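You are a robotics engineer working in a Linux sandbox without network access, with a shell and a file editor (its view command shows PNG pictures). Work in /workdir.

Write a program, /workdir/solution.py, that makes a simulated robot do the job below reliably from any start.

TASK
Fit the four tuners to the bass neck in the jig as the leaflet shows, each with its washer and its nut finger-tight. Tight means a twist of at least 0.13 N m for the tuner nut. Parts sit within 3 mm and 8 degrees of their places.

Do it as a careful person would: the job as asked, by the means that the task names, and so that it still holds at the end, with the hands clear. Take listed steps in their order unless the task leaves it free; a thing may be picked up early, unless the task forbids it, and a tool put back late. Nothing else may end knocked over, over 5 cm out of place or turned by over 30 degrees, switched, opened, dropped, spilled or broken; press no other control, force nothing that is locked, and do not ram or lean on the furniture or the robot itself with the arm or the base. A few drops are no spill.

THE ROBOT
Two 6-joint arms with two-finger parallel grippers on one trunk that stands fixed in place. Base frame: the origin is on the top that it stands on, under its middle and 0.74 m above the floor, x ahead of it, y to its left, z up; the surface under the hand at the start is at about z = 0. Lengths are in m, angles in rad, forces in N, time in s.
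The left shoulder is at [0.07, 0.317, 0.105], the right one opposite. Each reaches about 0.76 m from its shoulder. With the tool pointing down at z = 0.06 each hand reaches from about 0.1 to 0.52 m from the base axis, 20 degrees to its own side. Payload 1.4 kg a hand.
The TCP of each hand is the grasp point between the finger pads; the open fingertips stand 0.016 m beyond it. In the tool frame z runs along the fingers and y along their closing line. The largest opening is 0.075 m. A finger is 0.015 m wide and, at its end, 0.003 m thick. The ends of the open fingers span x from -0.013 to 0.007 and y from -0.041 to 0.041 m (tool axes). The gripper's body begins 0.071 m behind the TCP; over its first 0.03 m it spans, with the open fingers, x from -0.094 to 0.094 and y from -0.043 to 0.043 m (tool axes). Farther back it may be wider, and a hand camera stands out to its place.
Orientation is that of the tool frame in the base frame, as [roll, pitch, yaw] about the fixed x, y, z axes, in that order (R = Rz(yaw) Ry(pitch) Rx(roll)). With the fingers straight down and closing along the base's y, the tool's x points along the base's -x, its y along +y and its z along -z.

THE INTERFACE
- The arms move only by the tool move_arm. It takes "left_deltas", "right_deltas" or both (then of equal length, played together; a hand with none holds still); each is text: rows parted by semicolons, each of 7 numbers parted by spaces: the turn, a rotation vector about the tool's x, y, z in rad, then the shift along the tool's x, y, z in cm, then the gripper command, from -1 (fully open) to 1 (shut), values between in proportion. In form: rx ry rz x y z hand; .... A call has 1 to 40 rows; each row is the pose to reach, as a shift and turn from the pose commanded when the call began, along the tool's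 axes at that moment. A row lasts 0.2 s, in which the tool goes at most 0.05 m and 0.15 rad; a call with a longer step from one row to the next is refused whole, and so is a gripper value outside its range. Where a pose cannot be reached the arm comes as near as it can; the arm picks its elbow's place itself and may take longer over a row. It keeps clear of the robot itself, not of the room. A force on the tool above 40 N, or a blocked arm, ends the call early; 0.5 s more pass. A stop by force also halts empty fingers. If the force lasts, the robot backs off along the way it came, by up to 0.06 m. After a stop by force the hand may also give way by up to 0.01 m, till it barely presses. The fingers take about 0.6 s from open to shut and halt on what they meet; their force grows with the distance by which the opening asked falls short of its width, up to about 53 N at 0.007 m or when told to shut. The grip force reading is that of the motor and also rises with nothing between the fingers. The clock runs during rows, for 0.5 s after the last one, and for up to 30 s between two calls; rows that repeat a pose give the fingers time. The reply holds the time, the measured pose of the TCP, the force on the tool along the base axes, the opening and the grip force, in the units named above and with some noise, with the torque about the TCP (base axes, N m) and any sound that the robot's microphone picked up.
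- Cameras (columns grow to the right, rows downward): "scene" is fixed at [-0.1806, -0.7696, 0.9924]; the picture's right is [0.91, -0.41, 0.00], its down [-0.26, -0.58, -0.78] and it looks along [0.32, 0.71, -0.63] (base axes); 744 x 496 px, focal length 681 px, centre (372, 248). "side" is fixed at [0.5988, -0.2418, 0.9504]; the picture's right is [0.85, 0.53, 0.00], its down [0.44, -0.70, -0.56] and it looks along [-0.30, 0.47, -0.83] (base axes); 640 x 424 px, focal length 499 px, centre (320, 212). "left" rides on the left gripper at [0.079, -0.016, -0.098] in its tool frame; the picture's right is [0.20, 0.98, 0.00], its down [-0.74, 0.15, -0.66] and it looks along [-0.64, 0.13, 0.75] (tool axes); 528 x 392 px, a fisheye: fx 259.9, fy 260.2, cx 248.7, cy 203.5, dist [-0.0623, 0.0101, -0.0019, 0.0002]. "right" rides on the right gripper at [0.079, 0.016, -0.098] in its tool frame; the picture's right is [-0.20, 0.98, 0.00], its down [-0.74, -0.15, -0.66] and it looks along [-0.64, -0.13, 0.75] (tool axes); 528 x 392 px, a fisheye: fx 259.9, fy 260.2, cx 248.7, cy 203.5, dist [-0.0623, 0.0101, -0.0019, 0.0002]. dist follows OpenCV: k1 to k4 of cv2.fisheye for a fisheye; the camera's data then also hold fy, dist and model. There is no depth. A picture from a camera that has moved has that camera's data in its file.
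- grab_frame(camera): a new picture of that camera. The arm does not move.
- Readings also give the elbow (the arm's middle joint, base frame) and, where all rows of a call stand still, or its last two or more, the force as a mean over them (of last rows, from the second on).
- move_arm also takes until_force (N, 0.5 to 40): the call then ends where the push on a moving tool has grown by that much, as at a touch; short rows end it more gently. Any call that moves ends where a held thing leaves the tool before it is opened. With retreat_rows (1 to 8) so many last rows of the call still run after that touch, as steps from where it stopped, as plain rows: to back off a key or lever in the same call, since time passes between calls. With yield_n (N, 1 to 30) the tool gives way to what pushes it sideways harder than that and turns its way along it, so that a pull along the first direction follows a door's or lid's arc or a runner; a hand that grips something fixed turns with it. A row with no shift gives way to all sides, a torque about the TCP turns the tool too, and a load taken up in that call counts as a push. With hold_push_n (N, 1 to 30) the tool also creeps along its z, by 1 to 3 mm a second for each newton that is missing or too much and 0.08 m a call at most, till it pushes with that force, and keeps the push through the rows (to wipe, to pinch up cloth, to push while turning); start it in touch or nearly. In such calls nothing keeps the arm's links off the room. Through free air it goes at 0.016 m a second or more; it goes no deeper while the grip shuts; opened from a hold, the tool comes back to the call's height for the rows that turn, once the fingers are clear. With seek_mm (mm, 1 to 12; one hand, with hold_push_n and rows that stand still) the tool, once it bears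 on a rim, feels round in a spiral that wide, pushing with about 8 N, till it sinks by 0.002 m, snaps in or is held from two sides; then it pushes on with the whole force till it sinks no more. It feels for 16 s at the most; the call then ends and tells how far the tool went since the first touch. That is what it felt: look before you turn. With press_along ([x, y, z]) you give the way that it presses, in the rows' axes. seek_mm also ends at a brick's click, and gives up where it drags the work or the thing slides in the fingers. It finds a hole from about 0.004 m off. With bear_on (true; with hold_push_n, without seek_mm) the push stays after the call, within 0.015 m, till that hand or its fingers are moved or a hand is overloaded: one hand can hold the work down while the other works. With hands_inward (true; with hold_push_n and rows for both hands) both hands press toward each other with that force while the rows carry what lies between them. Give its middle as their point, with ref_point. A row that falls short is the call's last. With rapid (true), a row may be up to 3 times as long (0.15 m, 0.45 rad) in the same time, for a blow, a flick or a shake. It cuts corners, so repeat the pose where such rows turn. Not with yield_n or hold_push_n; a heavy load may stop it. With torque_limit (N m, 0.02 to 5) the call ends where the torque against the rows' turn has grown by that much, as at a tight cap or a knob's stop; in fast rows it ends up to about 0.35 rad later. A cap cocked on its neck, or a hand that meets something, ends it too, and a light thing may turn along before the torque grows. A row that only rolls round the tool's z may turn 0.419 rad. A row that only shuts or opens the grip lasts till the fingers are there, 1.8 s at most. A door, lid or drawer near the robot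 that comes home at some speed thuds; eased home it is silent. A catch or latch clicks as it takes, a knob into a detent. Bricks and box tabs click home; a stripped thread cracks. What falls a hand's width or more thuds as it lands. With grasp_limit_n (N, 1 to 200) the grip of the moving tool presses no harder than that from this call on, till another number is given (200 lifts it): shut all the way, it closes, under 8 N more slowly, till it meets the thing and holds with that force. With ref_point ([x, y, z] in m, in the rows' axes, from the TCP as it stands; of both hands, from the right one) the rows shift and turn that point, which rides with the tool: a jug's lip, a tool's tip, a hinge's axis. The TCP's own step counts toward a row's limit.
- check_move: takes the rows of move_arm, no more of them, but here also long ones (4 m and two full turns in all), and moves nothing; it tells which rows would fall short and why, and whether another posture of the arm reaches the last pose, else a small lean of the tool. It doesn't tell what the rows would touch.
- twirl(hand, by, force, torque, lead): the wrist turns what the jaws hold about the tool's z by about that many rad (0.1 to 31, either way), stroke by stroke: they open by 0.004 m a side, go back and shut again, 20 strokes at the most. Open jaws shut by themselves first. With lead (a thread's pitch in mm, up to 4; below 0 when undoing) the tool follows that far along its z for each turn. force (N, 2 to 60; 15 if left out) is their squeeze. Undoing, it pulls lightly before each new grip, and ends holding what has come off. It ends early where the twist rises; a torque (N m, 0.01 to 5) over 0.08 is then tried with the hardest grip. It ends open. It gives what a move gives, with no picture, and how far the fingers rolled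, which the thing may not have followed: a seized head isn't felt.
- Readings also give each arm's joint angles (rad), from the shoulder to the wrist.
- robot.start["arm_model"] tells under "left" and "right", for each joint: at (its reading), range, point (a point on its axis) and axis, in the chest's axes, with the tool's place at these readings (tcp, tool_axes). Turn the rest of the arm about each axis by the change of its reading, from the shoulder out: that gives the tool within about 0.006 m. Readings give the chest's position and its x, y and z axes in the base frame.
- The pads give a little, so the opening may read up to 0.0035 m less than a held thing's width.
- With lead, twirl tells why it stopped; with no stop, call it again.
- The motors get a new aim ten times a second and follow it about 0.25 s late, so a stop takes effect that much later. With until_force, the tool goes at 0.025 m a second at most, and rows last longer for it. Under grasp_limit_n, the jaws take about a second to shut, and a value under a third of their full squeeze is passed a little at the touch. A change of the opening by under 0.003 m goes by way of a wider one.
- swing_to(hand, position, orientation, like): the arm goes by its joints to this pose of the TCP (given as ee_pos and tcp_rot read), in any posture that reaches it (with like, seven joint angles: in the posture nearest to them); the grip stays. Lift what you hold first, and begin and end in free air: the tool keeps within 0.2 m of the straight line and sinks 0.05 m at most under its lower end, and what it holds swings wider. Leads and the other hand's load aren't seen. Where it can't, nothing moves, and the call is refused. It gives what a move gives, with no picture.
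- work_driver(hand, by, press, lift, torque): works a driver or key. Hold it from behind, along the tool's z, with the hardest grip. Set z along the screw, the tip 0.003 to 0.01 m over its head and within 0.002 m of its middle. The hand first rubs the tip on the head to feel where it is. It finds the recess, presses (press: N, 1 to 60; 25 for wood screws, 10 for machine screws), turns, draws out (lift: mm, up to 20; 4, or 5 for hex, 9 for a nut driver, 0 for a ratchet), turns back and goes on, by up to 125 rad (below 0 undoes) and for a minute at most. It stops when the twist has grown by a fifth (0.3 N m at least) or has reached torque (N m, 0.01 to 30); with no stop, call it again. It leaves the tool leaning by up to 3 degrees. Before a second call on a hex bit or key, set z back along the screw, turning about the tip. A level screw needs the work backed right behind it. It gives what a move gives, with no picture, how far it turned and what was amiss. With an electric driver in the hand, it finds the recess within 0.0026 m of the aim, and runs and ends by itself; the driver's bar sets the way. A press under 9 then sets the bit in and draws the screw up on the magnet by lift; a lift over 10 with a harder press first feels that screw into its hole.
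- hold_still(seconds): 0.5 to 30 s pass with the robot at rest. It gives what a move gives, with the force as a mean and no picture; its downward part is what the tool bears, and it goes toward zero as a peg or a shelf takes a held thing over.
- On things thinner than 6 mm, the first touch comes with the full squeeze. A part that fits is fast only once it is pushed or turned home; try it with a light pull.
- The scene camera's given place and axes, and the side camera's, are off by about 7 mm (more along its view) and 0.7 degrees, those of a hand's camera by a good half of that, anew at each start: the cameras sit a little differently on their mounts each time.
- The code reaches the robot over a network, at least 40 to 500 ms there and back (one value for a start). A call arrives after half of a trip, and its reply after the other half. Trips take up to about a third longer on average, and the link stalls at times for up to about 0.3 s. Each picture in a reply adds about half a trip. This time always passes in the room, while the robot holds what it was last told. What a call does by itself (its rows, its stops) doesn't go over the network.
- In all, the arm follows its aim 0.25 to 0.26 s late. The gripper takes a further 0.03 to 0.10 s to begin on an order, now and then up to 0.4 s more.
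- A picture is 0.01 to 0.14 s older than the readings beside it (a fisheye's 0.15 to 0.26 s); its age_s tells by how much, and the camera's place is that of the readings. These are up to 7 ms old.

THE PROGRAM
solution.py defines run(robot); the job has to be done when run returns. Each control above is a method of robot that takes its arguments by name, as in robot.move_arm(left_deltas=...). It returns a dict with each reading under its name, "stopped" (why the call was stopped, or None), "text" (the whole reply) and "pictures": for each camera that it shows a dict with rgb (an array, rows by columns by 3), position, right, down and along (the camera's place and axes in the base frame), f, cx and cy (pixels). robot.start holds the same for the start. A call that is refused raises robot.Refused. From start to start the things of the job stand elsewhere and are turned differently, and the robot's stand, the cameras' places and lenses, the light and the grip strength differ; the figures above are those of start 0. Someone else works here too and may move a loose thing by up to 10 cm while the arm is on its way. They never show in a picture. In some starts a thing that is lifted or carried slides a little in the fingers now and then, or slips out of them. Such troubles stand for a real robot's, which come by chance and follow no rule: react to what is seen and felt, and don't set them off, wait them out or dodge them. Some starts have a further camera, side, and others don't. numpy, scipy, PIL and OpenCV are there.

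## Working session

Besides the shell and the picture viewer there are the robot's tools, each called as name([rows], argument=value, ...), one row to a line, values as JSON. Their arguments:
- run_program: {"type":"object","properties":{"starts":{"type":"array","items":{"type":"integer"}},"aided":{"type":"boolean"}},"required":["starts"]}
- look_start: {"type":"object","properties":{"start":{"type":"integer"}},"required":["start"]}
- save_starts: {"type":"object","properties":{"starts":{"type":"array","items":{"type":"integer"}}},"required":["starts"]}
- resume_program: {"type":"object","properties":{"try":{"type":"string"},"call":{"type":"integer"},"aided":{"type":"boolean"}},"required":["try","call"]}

Start 0 reads:
time_s: 0.0
left_ee_pos: [0.1604, 0.5404, 0.1183]
left_tcp_rot: [3.135, -0.004, -3.139]
left_force: [0.8, -0.3, -0.1]
left_torque: [0.04, 0.02, -0.01]
left_width: 0.0751
left_grip_force: 0.1
left_joint angles: [-1.026, 0.028, 0.0, 1.824, 1.285, 1.576, -1.023]
left_elbow: [0.0725, 0.3242, 0.3653]
right_ee_pos: [0.3983, -0.2947, 0.1312]
right_tcp_rot: [3.132, 0.009, 3.14]
right_force: [0.2, 0.1, 0.5]
right_torque: [0.02, 0.01, 0.02]
right_width: 0.075
right_grip_force: 0.0
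right_joint angles: [0.009, 0.426, 0.0, 1.279, 1.426, 1.56, 0.012]
right_elbow: [0.1867, -0.3004, 0.343]
chest position: [0.0001, 0.0, 0.1049]
chest axes: [[1.0, 0.0, 0.0], [0.0, 1.0, 0.0], [0.0, 0.0, 1.0]]
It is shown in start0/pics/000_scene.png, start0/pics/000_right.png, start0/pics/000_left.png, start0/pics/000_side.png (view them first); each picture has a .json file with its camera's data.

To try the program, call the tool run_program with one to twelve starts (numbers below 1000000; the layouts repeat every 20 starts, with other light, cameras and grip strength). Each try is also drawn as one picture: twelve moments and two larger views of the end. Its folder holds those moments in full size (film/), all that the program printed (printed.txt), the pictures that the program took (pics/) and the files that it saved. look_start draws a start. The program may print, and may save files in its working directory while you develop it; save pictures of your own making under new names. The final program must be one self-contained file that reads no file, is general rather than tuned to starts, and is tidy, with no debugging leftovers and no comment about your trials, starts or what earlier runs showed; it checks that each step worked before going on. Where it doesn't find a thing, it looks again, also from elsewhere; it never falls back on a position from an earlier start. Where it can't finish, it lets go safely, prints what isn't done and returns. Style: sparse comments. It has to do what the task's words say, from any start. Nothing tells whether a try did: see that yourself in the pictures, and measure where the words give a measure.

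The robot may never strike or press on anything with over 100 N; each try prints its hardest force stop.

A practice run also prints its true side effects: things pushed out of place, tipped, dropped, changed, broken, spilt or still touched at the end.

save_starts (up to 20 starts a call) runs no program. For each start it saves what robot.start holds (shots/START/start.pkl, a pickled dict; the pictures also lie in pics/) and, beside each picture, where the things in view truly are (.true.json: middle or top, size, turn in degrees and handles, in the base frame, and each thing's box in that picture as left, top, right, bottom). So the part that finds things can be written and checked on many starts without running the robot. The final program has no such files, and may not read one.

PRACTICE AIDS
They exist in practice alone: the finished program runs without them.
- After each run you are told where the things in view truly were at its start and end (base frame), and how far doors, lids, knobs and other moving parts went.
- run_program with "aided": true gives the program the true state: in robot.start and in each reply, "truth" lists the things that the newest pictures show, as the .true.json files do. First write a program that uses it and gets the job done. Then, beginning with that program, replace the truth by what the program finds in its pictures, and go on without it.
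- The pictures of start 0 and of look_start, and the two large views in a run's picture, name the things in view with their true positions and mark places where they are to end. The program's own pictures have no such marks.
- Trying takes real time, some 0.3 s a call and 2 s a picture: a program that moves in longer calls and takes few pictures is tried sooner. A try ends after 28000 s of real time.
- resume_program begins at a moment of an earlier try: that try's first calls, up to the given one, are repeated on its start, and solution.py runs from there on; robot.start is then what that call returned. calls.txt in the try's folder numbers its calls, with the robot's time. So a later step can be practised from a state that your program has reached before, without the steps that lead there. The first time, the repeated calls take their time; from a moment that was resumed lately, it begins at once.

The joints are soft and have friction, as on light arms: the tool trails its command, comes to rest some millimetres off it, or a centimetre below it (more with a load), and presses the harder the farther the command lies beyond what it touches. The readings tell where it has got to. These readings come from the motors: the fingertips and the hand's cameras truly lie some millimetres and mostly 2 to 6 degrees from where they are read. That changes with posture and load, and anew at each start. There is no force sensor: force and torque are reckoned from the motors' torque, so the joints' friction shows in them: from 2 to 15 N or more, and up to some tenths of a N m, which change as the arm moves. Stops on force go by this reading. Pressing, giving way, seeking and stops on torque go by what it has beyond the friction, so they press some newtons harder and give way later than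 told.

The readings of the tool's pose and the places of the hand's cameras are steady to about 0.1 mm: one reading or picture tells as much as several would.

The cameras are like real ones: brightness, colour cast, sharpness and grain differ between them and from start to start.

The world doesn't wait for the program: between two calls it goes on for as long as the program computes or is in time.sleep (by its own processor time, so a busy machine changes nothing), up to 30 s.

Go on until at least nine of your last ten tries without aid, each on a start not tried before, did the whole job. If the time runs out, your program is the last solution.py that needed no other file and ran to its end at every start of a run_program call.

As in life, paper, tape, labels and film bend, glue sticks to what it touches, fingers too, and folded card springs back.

```bash
cd /workdir; ls -laR . | head -60; nproc; free -g; python3 -c "import numpy, scipy, cv2, PIL; print(numpy.__version__, scipy.__version__, cv2.__version__, PIL.__version__)"; for f in start0/pics/*.json; do echo $f; cat $f; echo; done
```

```text
.:
total 16
drwxr-xr-x  4 agent agent 4096 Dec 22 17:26 .
drwxr-xr-x 22 root  root  4096 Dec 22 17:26 ..
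drwxr-xr-x  2 agent agent 4096 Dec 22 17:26 pics
drwxr-xr-x  3 agent agent 4096 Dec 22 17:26 start0

./pics:
total 8
drwxr-xr-x 2 agent agent 4096 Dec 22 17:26 .
drwxr-xr-x 4 agent agent 4096 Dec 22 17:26 ..

./start0:
total 12
drwxr-xr-x 3 agent agent 4096 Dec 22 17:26 .
drwxr-xr-x 4 agent agent 4096 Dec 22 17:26 ..
drwxr-xr-x 2 agent agent 4096 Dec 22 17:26 pics

./start0/pics:
total 1480
drwxr-xr-x 2 agent agent   4096 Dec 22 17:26 .
drwxr-xr-x 3 agent agent   4096 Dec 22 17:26 ..
-rw-r--r-- 1 agent agent    272 Jan  1  1970 000_left.json
-rw-r--r-- 1 agent agent 254659 Jan  1  1970 000_left.png
-rw-r--r-- 1 agent agent    277 Jan  1  1970 000_right.json
-rw-r--r-- 1 agent agent 278631 Jan  1  1970 000_right.png
-rw-r--r-- 1 agent agent    199 Jan  1  1970 000_scene.json
-rw-r--r-- 1 agent agent 513701 Jan  1  1970 000_scene.png
-rw-r--r-- 1 agent agent    198 Jan  1  1970 000_side.json
-rw-r--r-- 1 agent agent 430555 Jan  1  1970 000_side.png
2
               total        used        free      shared  buff/cache   available
Mem:               3           0           3           0           0           3
Swap:              0           0           0
2.3.5 1.16.1 4.12.0 12.3.0
start0/pics/000_left.json
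{"position": [0.0822, 0.5232, 0.216], "right": [-0.2072, 0.9783, 0.0066], "down": [0.7399, 0.1523, 0.6552], "along": [0.64, 0.1406, -0.7554], "f": 259.9, "cx": 248.7, "cy": 203.5, "fy": 260.2, "dist": [-0.0623, 0.0101, -0.0019, 0.0002], "model": "fisheye", "age_s": 0.246}
start0/pics/000_right.json
{"position": [0.3194, -0.2795, 0.2302], "right": [0.2042, 0.9788, 0.0118], "down": [0.7323, -0.1609, 0.6618], "along": [0.6497, -0.1265, -0.7496], "f": 259.9, "cx": 248.7, "cy": 203.5, "fy": 260.2, "dist": [-0.0623, 0.0101, -0.0019, 0.0002], "model": "fisheye", "age_s": 0.169}
start0/pics/000_scene.json
{"position": [-0.1806, -0.7696, 0.9924], "right": [0.9135, -0.4069, 0.0], "down": [-0.2567, -0.5764, -0.7758], "along": [0.3156, 0.7087, -0.631], "f": 681.4, "cx": 372.0, "cy": 248.0, "age_s": 0.107}
start0/pics/000_side.json
{"position": [0.5988, -0.2418, 0.9504], "right": [0.8484, 0.5294, 0.0], "down": [0.4388, -0.7032, -0.5594], "along": [-0.2962, 0.4746, -0.8289], "f": 499.0, "cx": 320.0, "cy": 212.0, "age_s": 0.073}
```

View /workdir/start0/pics/000_scene.png

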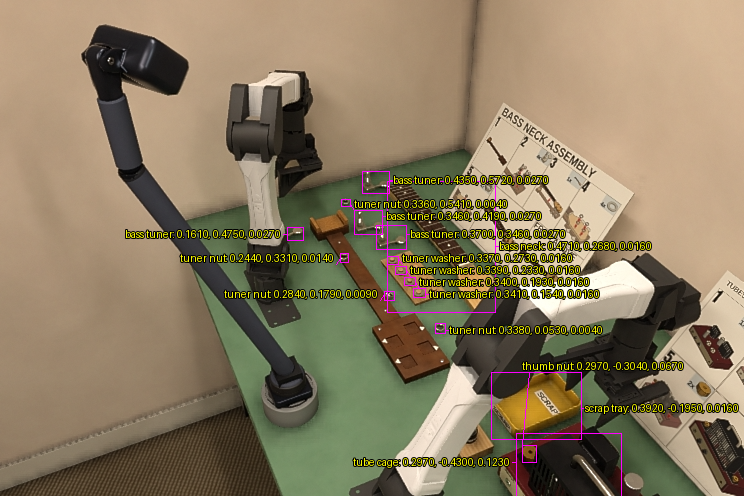

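View /workdir/start0/pics/000_side.png

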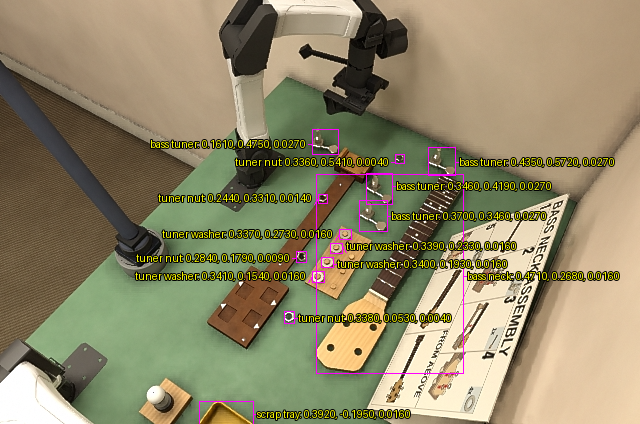

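View /workdir/start0/pics/000_right.png

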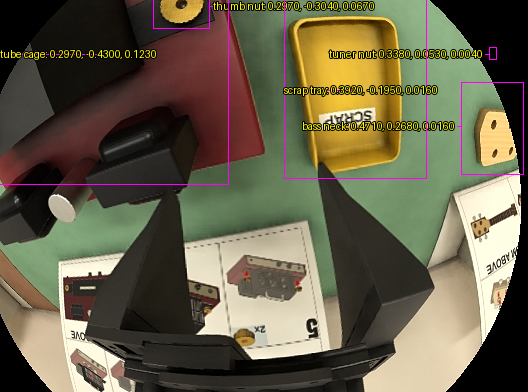

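View /workdir/start0/pics/000_left.png

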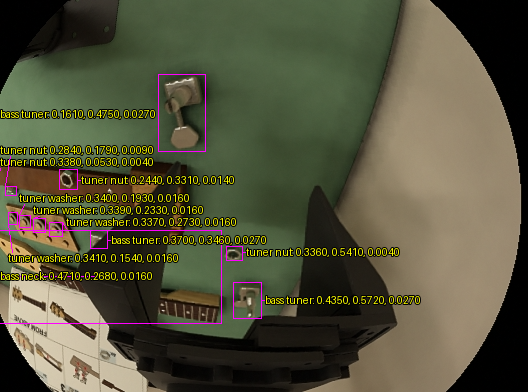

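save_starts(starts=[0,1,2,3,4,5,6,7,8,9,10,11,12,13,14,15,16,17,18,19])

```text
shots/0: start.pkl, pics/000_scene.true.json, pics/000_right.true.json, pics/000_left.true.json, pics/000_side.true.json
shots/1: start.pkl, pics/000_scene.true.json, pics/000_right.true.json, pics/000_left.true.json, pics/000_side.true.json
shots/2: start.pkl, pics/000_scene.true.json, pics/000_right.true.json, pics/000_left.true.json, pics/000_side.true.json
shots/3: start.pkl, pics/000_scene.true.json, pics/000_right.true.json, pics/000_left.true.json, pics/000_side.true.json
shots/4: start.pkl, pics/000_scene.true.json, pics/000_right.true.json, pics/000_left.true.json, pics/000_side.true.json
shots/5: start.pkl, pics/000_scene.true.json, pics/000_right.true.json, pics/000_left.true.json, pics/000_side.true.json
shots/6: start.pkl, pics/000_scene.true.json, pics/000_right.true.json, pics/000_left.true.json, pics/000_side.true.json
shots/7: start.pkl, pics/000_scene.true.json, pics/000_right.true.json, pics/000_left.true.json, pics/000_side.true.json
shots/8: start.pkl, pics/000_scene.true.json, pics/000_right.true.json, pics/000_left.true.json, pics/000_side.true.json
shots/9: start.pkl, pics/000_scene.true.json, pics/000_right.true.json, pics/000_left.true.json, pics/000_side.true.json
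shots/10: start.pkl, pics/000_scene.true.json, pics/000_right.true.json, pics/000_left.true.json, pics/000_side.true.json
shots/11: start.pkl, pics/000_scene.true.json, pics/000_right.true.json, pics/000_left.true.json, pics/000_side.true.json
shots/12: start.pkl, pics/000_scene.true.json, pics/000_right.true.json, pics/000_left.true.json, pics/000_side.true.json
shots/13: start.pkl, pics/000_scene.true.json, pics/000_right.true.json, pics/000_left.true.json, pics/000_side.true.json
shots/14: start.pkl, pics/000_scene.true.json, pics/000_right.true.json, pics/000_left.true.json, pics/000_side.true.json
shots/15: start.pkl, pics/000_scene.true.json, pics/000_right.true.json, pics/000_left.true.json, pics/000_side.true.json
shots/16: start.pkl, pics/000_scene.true.json, pics/000_right.true.json, pics/000_left.true.json, pics/000_side.true.json
shots/17: start.pkl, pics/000_scene.true.json, pics/000_right.true.json, pics/000_left.true.json, pics/000_side.true.json
shots/18: start.pkl, pics/000_scene.true.json, pics/000_right.true.json, pics/000_left.true.json, pics/000_side.true.json
shots/19: start.pkl, pics/000_scene.true.json, pics/000_right.true.json, pics/000_left.true.json, pics/000_side.true.json
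```

```bash
cd /workdir; ls -R shots/0; for f in shots/0/pics/*.true.json; do echo $f; cat $f; echo; done; python3 -c "
import pickle
s=pickle.load(open('shots/0/start.pkl','rb'))
for k,v in s.items():
    if k=='pictures':
        for c,p in v.items(): print(c,{a:(b if a!='rgb' else b.shape) for a,b in p.items()})
    else: print(k,repr(v))
"
```

```text
shots/0:
pics
start.pkl

shots/0/pics:
000_left.json
000_left.png
000_left.true.json
000_right.json
000_right.png
000_right.true.json
000_scene.json
000_scene.png
000_scene.true.json
000_side.json
000_side.png
000_side.true.json
shots/0/pics/000_left.true.json
{"time_s": 0.0, "things": [{"name": "bass neck", "centre": [0.471, 0.268, 0.016], "size": [0.528, 0.088, 0.031], "yaw": -91.0, "tilt": 0, "foot_top_z": [0.0, 0.031], "box": [-6, 230, 221, 323]}, {"name": "bass tuner", "centre": [0.435, 0.572, 0.027], "size": [0.037, 0.066, 0.054], "yaw": -88.0, "tilt": 0, "foot_top_z": [0.0, 0.054], "box": [233, 282, 261, 318]}, {"name": "tuner washer", "centre": [0.337, 0.273, 0.016], "size": [0.025, 0.025, 0.002], "yaw": 92.0, "tilt": 0, "foot_top_z": [0.015, 0.017], "box": [49, 222, 62, 236]}, {"name": "bass tuner", "centre": [0.161, 0.475, 0.027], "size": [0.037, 0.066, 0.054], "yaw": -73.0, "tilt": 0, "foot_top_z": [0.0, 0.054], "box": [158, 74, 205, 151]}, {"name": "tuner washer", "centre": [0.339, 0.233, 0.016], "size": [0.025, 0.025, 0.002], "yaw": 92.0, "tilt": 0, "foot_top_z": [0.015, 0.017], "box": [33, 218, 45, 232]}, {"name": "bass tuner", "centre": [0.346, 0.419, 0.027], "size": [0.037, 0.066, 0.054], "yaw": -96.0, "tilt": 0, "foot_top_z": [0.0, 0.054]}, {"name": "tuner washer", "centre": [0.34, 0.193, 0.016], "size": [0.025, 0.025, 0.002], "yaw": 92.0, "tilt": 0, "foot_top_z": [0.015, 0.017], "box": [19, 215, 30,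 227]}, {"name": "bass tuner", "centre": [0.37, 0.346, 0.027], "size": [0.037, 0.066, 0.054], "yaw": -95.0, "tilt": 0, "foot_top_z": [0.0, 0.054], "box": [90, 230, 107, 248]}, {"name": "tuner washer", "centre": [0.341, 0.154, 0.016], "size": [0.025, 0.025, 0.002], "yaw": 92.0, "tilt": 0, "foot_top_z": [0.015, 0.017], "box": [8, 212, 17, 224]}, {"name": "tuner nut", "centre": [0.336, 0.541, 0.004], "size": [0.019, 0.022, 0.007], "yaw": 142.0, "tilt": 0, "foot_top_z": [0.0, 0.007], "box": [226, 246, 242, 260]}, {"name": "tuner nut", "centre": [0.338, 0.053, 0.004], "size": [0.019, 0.022, 0.007], "yaw": 32.0, "tilt": 0, "foot_top_z": [0.0, 0.007], "box": [-14, 199, -7, 210]}, {"name": "tuner nut", "centre": [0.244, 0.331, 0.014], "size": [0.019, 0.022, 0.007], "yaw": 160.0, "tilt": 0, "foot_top_z": [0.01, 0.017], "box": [59, 169, 77, 189]}, {"name": "tuner nut", "centre": [0.284, 0.179, 0.009], "size": [0.019, 0.022, 0.007], "yaw": -145.0, "tilt": 37, "foot_top_z": [-0.002, 0.02], "box": [5, 186, 16, 195]}, {"name": "thumb nut", "centre": [0.297, -0.304, 0.067], "size": [0.025, 0.025, 0.015], "yaw": -90.0, "tilt": 0, "foot_top_z": [0.06, 0.075]}, {"name": "scrap tray", "centre": [0.392, -0.195, 0.016], "size": [0.09, 0.14, 0.032], "yaw": -90.0, "tilt": 0, "foot_top_z": [0.0, 0.032]}, {"name": "tube cage", "centre": [0.297, -0.43, 0.123], "size": [0.28, 0.058, 0.131], "yaw": -90.0, "tilt": 0, "foot_top_z": [0.058, 0.189], "handles": [[0.297, -0.43, 0.182]]}]}
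shots/0/pics/000_right.true.json
{"time_s": 0.0, "things": [{"name": "bass neck", "centre": [0.471, 0.268, 0.016], "size": [0.528, 0.088, 0.031], "yaw": -91.0, "tilt": 0, "foot_top_z": [0.0, 0.031], "box": [461, 82, 523, 174]}, {"name": "bass tuner", "centre": [0.435, 0.572, 0.027], "size": [0.037, 0.066, 0.054], "yaw": -88.0, "tilt": 0, "foot_top_z": [0.0, 0.054]}, {"name": "tuner washer", "centre": [0.337, 0.273, 0.016], "size": [0.025, 0.025, 0.002], "yaw": 92.0, "tilt": 0, "foot_top_z": [0.015, 0.017]}, {"name": "bass tuner", "centre": [0.161, 0.475, 0.027], "size": [0.037, 0.066, 0.054], "yaw": -73.0, "tilt": 0, "foot_top_z": [0.0, 0.054]}, {"name": "tuner washer", "centre": [0.339, 0.233, 0.016], "size": [0.025, 0.025, 0.002], "yaw": 92.0, "tilt": 0, "foot_top_z": [0.015, 0.017]}, {"name": "bass tuner", "centre": [0.346, 0.419, 0.027], "size": [0.037, 0.066, 0.054], "yaw": -96.0, "tilt": 0, "foot_top_z": [0.0, 0.054]}, {"name": "tuner washer", "centre": [0.34, 0.193, 0.016], "size": [0.025, 0.025, 0.002], "yaw": 92.0, "tilt": 0, "foot_top_z": [0.015, 0.017]}, {"name": "bass tuner", "centre": [0.37, 0.346, 0.027], "size": [0.037, 0.066, 0.054], "yaw": -95.0, "tilt": 0, "foot_top_z": [0.0, 0.054]}, {"name": "tuner washer", "centre": [0.341, 0.154, 0.016], "size": [0.025, 0.025, 0.002], "yaw": 92.0, "tilt": 0, "foot_top_z": [0.015, 0.017]}, {"name": "tuner nut", "centre": [0.336, 0.541, 0.004], "size": [0.019, 0.022, 0.007], "yaw": 142.0, "tilt": 0, "foot_top_z": [0.0, 0.007]}, {"name": "tuner nut", "centre": [0.338, 0.053, 0.004], "size": [0.019, 0.022, 0.007], "yaw": 32.0, "tilt": 0, "foot_top_z": [0.0, 0.007], "box": [489, 47, 496, 59]}, {"name": "tuner nut", "centre": [0.244, 0.331, 0.014], "size": [0.019, 0.022, 0.007], "yaw": 160.0, "tilt": 0, "foot_top_z": [0.01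, 0.017]}, {"name": "tuner nut", "centre": [0.284, 0.179, 0.009], "size": [0.019, 0.022, 0.007], "yaw": -145.0, "tilt": 37, "foot_top_z": [-0.002, 0.02]}, {"name": "thumb nut", "centre": [0.297, -0.304, 0.067], "size": [0.025, 0.025, 0.015], "yaw": -90.0, "tilt": 0, "foot_top_z": [0.06, 0.075], "box": [153, -18, 209, 28]}, {"name": "scrap tray", "centre": [0.392, -0.195, 0.016], "size": [0.09, 0.14, 0.032], "yaw": -90.0, "tilt": 0, "foot_top_z": [0.0, 0.032], "box": [284, -2, 426, 178]}, {"name": "tube cage", "centre": [0.297, -0.43, 0.123], "size": [0.28, 0.058, 0.131], "yaw": -90.0, "tilt": 0, "foot_top_z": [0.058, 0.189], "handles": [[0.297, -0.43, 0.182]], "box": [-26, -71, 228, 184]}]}
shots/0/pics/000_scene.true.json
{"time_s": 0.0, "things": [{"name": "bass neck", "centre": [0.471, 0.268, 0.016], "size": [0.528, 0.088, 0.031], "yaw": -91.0, "tilt": 0, "foot_top_z": [0.0, 0.031], "box": [387, 181, 495, 312]}, {"name": "bass tuner", "centre": [0.435, 0.572, 0.027], "size": [0.037, 0.066, 0.054], "yaw": -88.0, "tilt": 0, "foot_top_z": [0.0, 0.054], "box": [362, 171, 389, 193]}, {"name": "tuner washer", "centre": [0.337, 0.273, 0.016], "size": [0.025, 0.025, 0.002], "yaw": 92.0, "tilt": 0, "foot_top_z": [0.015, 0.017], "box": [387, 256, 398, 264]}, {"name": "bass tuner", "centre": [0.161, 0.475, 0.027], "size": [0.037, 0.066, 0.054], "yaw": -73.0, "tilt": 0, "foot_top_z": [0.0, 0.054], "box": [287, 227, 303, 240]}, {"name": "tuner washer", "centre": [0.339, 0.233, 0.016], "size": [0.025, 0.025, 0.002], "yaw": 92.0, "tilt": 0, "foot_top_z": [0.015, 0.017], "box": [395, 266, 406, 274]}, {"name": "bass tuner", "centre": [0.346, 0.419, 0.027], "size": [0.037, 0.066, 0.054], "yaw": -96.0, "tilt": 0, "foot_top_z": [0.0, 0.054], "box": [354, 210, 382, 234]}, {"name": "tuner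 washer", "centre": [0.34, 0.193, 0.016], "size": [0.025, 0.025, 0.002], "yaw": 92.0, "tilt": 0, "foot_top_z": [0.015, 0.017], "box": [404, 277, 415, 285]}, {"name": "bass tuner", "centre": [0.37, 0.346, 0.027], "size": [0.037, 0.066, 0.054], "yaw": -95.0, "tilt": 0, "foot_top_z": [0.0, 0.054], "box": [376, 225, 406, 249]}, {"name": "tuner washer", "centre": [0.341, 0.154, 0.016], "size": [0.025, 0.025, 0.002], "yaw": 92.0, "tilt": 0, "foot_top_z": [0.015, 0.017], "box": [413, 288, 425, 297]}, {"name": "tuner nut", "centre": [0.336, 0.541, 0.004], "size": [0.019, 0.022, 0.007], "yaw": 142.0, "tilt": 0, "foot_top_z": [0.0, 0.007], "box": [341, 199, 350, 206]}, {"name": "tuner nut", "centre": [0.338, 0.053, 0.004], "size": [0.019, 0.022, 0.007], "yaw": 32.0, "tilt": 0, "foot_top_z": [0.0, 0.007], "box": [435, 323, 445, 333]}, {"name": "tuner nut", "centre": [0.244, 0.331, 0.014], "size": [0.019, 0.022, 0.007], "yaw": 160.0, "tilt": 0, "foot_top_z": [0.01, 0.017], "box": [340, 253, 348, 262]}, {"name": "tuner nut", "centre": [0.284, 0.179, 0.009], "size": [0.019, 0.022, 0.007], "yaw": -145.0, "tilt": 37, "foot_top_z": [-0.002, 0.02], "box": [384, 291, 394, 300]}, {"name": "thumb nut", "centre": [0.297, -0.304, 0.067], "size": [0.025, 0.025, 0.015], "yaw": -90.0, "tilt": 0, "foot_top_z": [0.06, 0.075], "box": [522, 445, 536, 462]}, {"name": "scrap tray", "centre": [0.392, -0.195, 0.016], "size": [0.09, 0.14, 0.032], "yaw": -90.0, "tilt": 0, "foot_top_z": [0.0, 0.032], "box": [491, 372, 581, 439]}, {"name": "tube cage", "centre": [0.297, -0.43, 0.123], "size": [0.28, 0.058, 0.131], "yaw": -90.0, "tilt": 0, "foot_top_z": [0.058, 0.189], "handles": [[0.297, -0.43, 0.182]], "box": [516, 433, 621, 496]}]}
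shots/0/pics/000_side.true.json
{"time_s": 0.0, "things": [{"name": "bass neck", "centre": [0.471, 0.268, 0.016], "size": [0.528, 0.088, 0.031], "yaw": -91.0, "tilt": 0, "foot_top_z": [0.0, 0.031], "box": [316, 174, 463, 373]}, {"name": "bass tuner", "centre": [0.435, 0.572, 0.027], "size": [0.037, 0.066, 0.054], "yaw": -88.0, "tilt": 0, "foot_top_z": [0.0, 0.054], "box": [428, 147, 455, 175]}, {"name": "tuner washer", "centre": [0.337, 0.273, 0.016], "size": [0.025, 0.025, 0.002], "yaw": 92.0, "tilt": 0, "foot_top_z": [0.015, 0.017], "box": [339, 229, 351, 239]}, {"name": "bass tuner", "centre": [0.161, 0.475, 0.027], "size": [0.037, 0.066, 0.054], "yaw": -73.0, "tilt": 0, "foot_top_z": [0.0, 0.054], "box": [312, 129, 338, 154]}, {"name": "tuner washer", "centre": [0.339, 0.233, 0.016], "size": [0.025, 0.025, 0.002], "yaw": 92.0, "tilt": 0, "foot_top_z": [0.015, 0.017], "box": [330, 243, 342, 253]}, {"name": "bass tuner", "centre": [0.346, 0.419, 0.027], "size": [0.037, 0.066, 0.054], "yaw": -96.0, "tilt": 0, "foot_top_z": [0.0, 0.054], "box": [366, 173, 392, 204]}, {"name": "tuner washer", "centre": [0.34, 0.193, 0.016], "size": [0.025, 0.025, 0.002], "yaw": 92.0, "tilt": 0, "foot_top_z": [0.015, 0.017], "box": [321, 257, 333, 267]}, {"name": "bass tuner", "centre": [0.37, 0.346, 0.027], "size": [0.037, 0.066, 0.054], "yaw": -95.0, "tilt": 0, "foot_top_z": [0.0, 0.054], "box": [359, 200, 387, 231]}, {"name": "tuner washer", "centre": [0.341, 0.154, 0.016], "size": [0.025, 0.025, 0.002], "yaw": 92.0, "tilt": 0, "foot_top_z": [0.015, 0.017], "box": [312, 271, 324, 282]}, {"name": "tuner nut", "centre": [0.336, 0.541, 0.004], "size": [0.019, 0.022, 0.007], "yaw": 142.0, "tilt": 0, "foot_top_z": [0.0, 0.007], "box": [395, 154, 404, 163]}, {"name": "tuner nut", "centre": [0.338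, 0.053, 0.004], "size": [0.019, 0.022, 0.007], "yaw": 32.0, "tilt": 0, "foot_top_z": [0.0, 0.007], "box": [284, 311, 294, 323]}, {"name": "tuner nut", "centre": [0.244, 0.331, 0.014], "size": [0.019, 0.022, 0.007], "yaw": 160.0, "tilt": 0, "foot_top_z": [0.01, 0.017], "box": [318, 194, 327, 203]}, {"name": "tuner nut", "centre": [0.284, 0.179, 0.009], "size": [0.019, 0.022, 0.007], "yaw": -145.0, "tilt": 37, "foot_top_z": [-0.002, 0.02], "box": [296, 251, 306, 262]}, {"name": "thumb nut", "centre": [0.297, -0.304, 0.067], "size": [0.025, 0.025, 0.015], "yaw": -90.0, "tilt": 0, "foot_top_z": [0.06, 0.075]}, {"name": "scrap tray", "centre": [0.392, -0.195, 0.016], "size": [0.09, 0.14, 0.032], "yaw": -90.0, "tilt": 0, "foot_top_z": [0.0, 0.032], "box": [199, 401, 253, 424]}, {"name": "tube cage", "centre": [0.297, -0.43, 0.123], "size": [0.28, 0.058, 0.131], "yaw": -90.0, "tilt": 0, "foot_top_z": [0.058, 0.189], "handles": [[0.297, -0.43, 0.182]]}]}
stopped None
text 'time_s: 0.0\nleft_ee_pos: [0.1604, 0.5404, 0.1183]\nleft_tcp_rot: [3.135, -0.004, -3.139]\nleft_force: [0.8, -0.3, -0.1]\nleft_torque: [0.04, 0.02, -0.01]\nleft_width: 0.0751\nleft_grip_force: 0.1\nleft_joint angles: [-1.026, 0.028, 0.0, 1.824, 1.285, 1.576, -1.023]\nleft_elbow: [0.0725, 0.3242, 0.3653]\nright_ee_pos: [0.3983, -0.2947, 0.1312]\nright_tcp_rot: [3.132, 0.009, 3.14]\nright_force: [0.2, 0.1, 0.5]\nright_torque: [0.02, 0.01, 0.02]\nright_width: 0.075\nright_grip_force: 0.0\nright_joint angles: [0.009, 0.426, 0.0, 1.279, 1.426, 1.56, 0.012]\nright_elbow: [0.1867, -0.3004, 0.343]\nchest position: [0.0001, 0.0, 0.1049]\nchest axes: [[1.0, 0.0, 0.0], [0.0, 1.0, 0.0], [0.0, 0.0, 1.0]]'
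time_s 0.0
left_ee_pos [0.1604, 0.5404, 0.1183]
left_tcp_rot [3.135, -0.004, -3.139]
left_force [0.8, -0.3, -0.1]
left_torque [0.04, 0.02, -0.01]
left_width 0.0751
left_grip_force 0.1
left_joint angles [-1.026, 0.028, 0.0, 1.824, 1.285, 1.576, -1.023]
left_elbow [0.0725, 0.3242, 0.3653]
right_ee_pos [0.3983, -0.2947, 0.1312]
right_tcp_rot [3.132, 0.009, 3.14]
right_force [0.2, 0.1, 0.5]
right_torque [0.02, 0.01, 0.02]
right_width 0.075
right_grip_force 0.0
right_joint angles [0.009, 0.426, 0.0, 1.279, 1.426, 1.56, 0.012]
right_elbow [0.1867, -0.3004, 0.343]
chest position [0.0001, 0.0, 0.1049]
chest axes [[1.0, 0.0, 0.0], [0.0, 1.0, 0.0], [0.0, 0.0, 1.0]]
scene {'position': array([-0.1806, -0.7696,  0.9924]), 'right': array([ 0.9135, -0.4069,  0.    ]), 'down': array([-0.2567, -0.5764, -0.7758]), 'along': array([ 0.3156,  0.7087, -0.631 ]), 'f': 681.4, 'cx': 372.0, 'cy': 248.0, 'age_s': 0.107, 'rgb': (496, 744, 3)}
right {'position': array([ 0.3194, -0.2795,  0.2302]), 'right': array([0.2042, 0.9788, 0.0118]), 'down': array([ 0.7323, -0.1609,  0.6618]), 'along': array([ 0.6497, -0.1265, -0.7496]), 'f': 259.9, 'cx': 248.7, 'cy': 203.5, 'fy': 260.2, 'dist': array([-0.0623,  0.0101, -0.0019,  0.0002]), 'model': 'fisheye', 'age_s': 0.169, 'rgb': (392, 528, 3)}
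left {'position': array([0.0822, 0.5232, 0.216 ]), 'right': array([-0.2072,  0.9783,  0.0066]), 'down': array([0.7399, 0.1523, 0.6552]), 'along': array([ 0.64  ,  0.1406, -0.7554]), 'f': 259.9, 'cx': 248.7, 'cy': 203.5, 'fy': 260.2, 'dist': array([-0.0623,  0.0101, -0.0019,  0.0002]), 'model': 'fisheye', 'age_s': 0.246, 'rgb': (392, 528, 3)}
side {'position': array([ 0.5988, -0.2418,  0.9504]), 'right': array([0.8484, 0.5294, 0.    ]), 'down': array([ 0.4388, -0.7032, -0.5594]), 'along': array([-0.2962,  0.4746, -0.8289]), 'f': 499.0, 'cx': 320.0, 'cy': 212.0, 'age_s': 0.073, 'rgb': (424, 640, 3)}
arm_model {'left': {'at': [-1.02625, 0.02845, 0.0, 1.82404, 1.28491, 1.57638, -1.02276], 'range': [[-2.58309, 3.01942], [-1.53589, 2.05949], [0.0, 0.0], [0.03491, 3.05433], [-1.53589, 1.53589], [0.03491, 3.10669], [-2.05949, 2.05949]], 'point': [[0.06, 0.3, -0.0409], [0.0704, 0.3171, 0.0], [0.0704, 0.3171, 0.0], [0.0743, 0.3235, 0.2639], [0.2048, 0.5391, 0.2534], [0.2254, 0.5731, 0.1796], [0.2049, 0.5396, 0.1441]], 'axis': [[0.0, 0.0, -1.0], [-0.8553, 0.5181, 0.0], [0.0, 0.0, 0.0], [-0.8553, 0.5181, 0.0], [-0.8553, 0.5181, 0.0], [0.5181, 0.8553, 0.0041], [0.0027, -0.0064, 1.0]], 'slides': [False, False, False, False, False, False, False], 'tcp': [0.1605, 0.5403, 0.0133], 'tool_axes': [[-1.0, -0.0034, 0.0027], [-0.0033, 1.0, 0.0064], [-0.0027, 0.0064, -1.0]]}, 'right': {'at': [0.00925, 0.42673, 0.0, 1.27863, 1.42663, 1.5605, 0.01169], 'range': [[-2.58309, 3.01942], [-1.53589, 2.05949], [0.0, 0.0], [0.03491, 3.05433], [-1.53589, 1.53589], [0.03491, 3.10669], [-2.05949, 2.05949]], 'point': [[0.06, -0.3, -0.0409], [0.08, -0.2998, 0.0], [0.08, -0.2998, 0.0], [0.1893, -0.2988, 0.2404], [0.4401, -0.2965, 0.267], [0.4803, -0.2961, 0.1933], [0.4411, -0.2961, 0.1577]], 'axis': [[0.0, 0.0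, 1.0], [-0.0092, 1.0, 0.0], [0.0, 0.0, 0.0], [-0.0092, 1.0, 0.0], [-0.0092, 1.0, 0.0], [-0.9999, -0.0092, -0.0096], [0.0095, 0.0104, -0.9999]], 'slides': [False, False, False, False, False, False, False], 'tcp': [0.3984, -0.2947, 0.0263], 'tool_axes': [[-1.0, 0.0025, -0.0095], [0.0024, 0.9999, 0.0104], [0.0095, 0.0104, -0.9999]]}}
```

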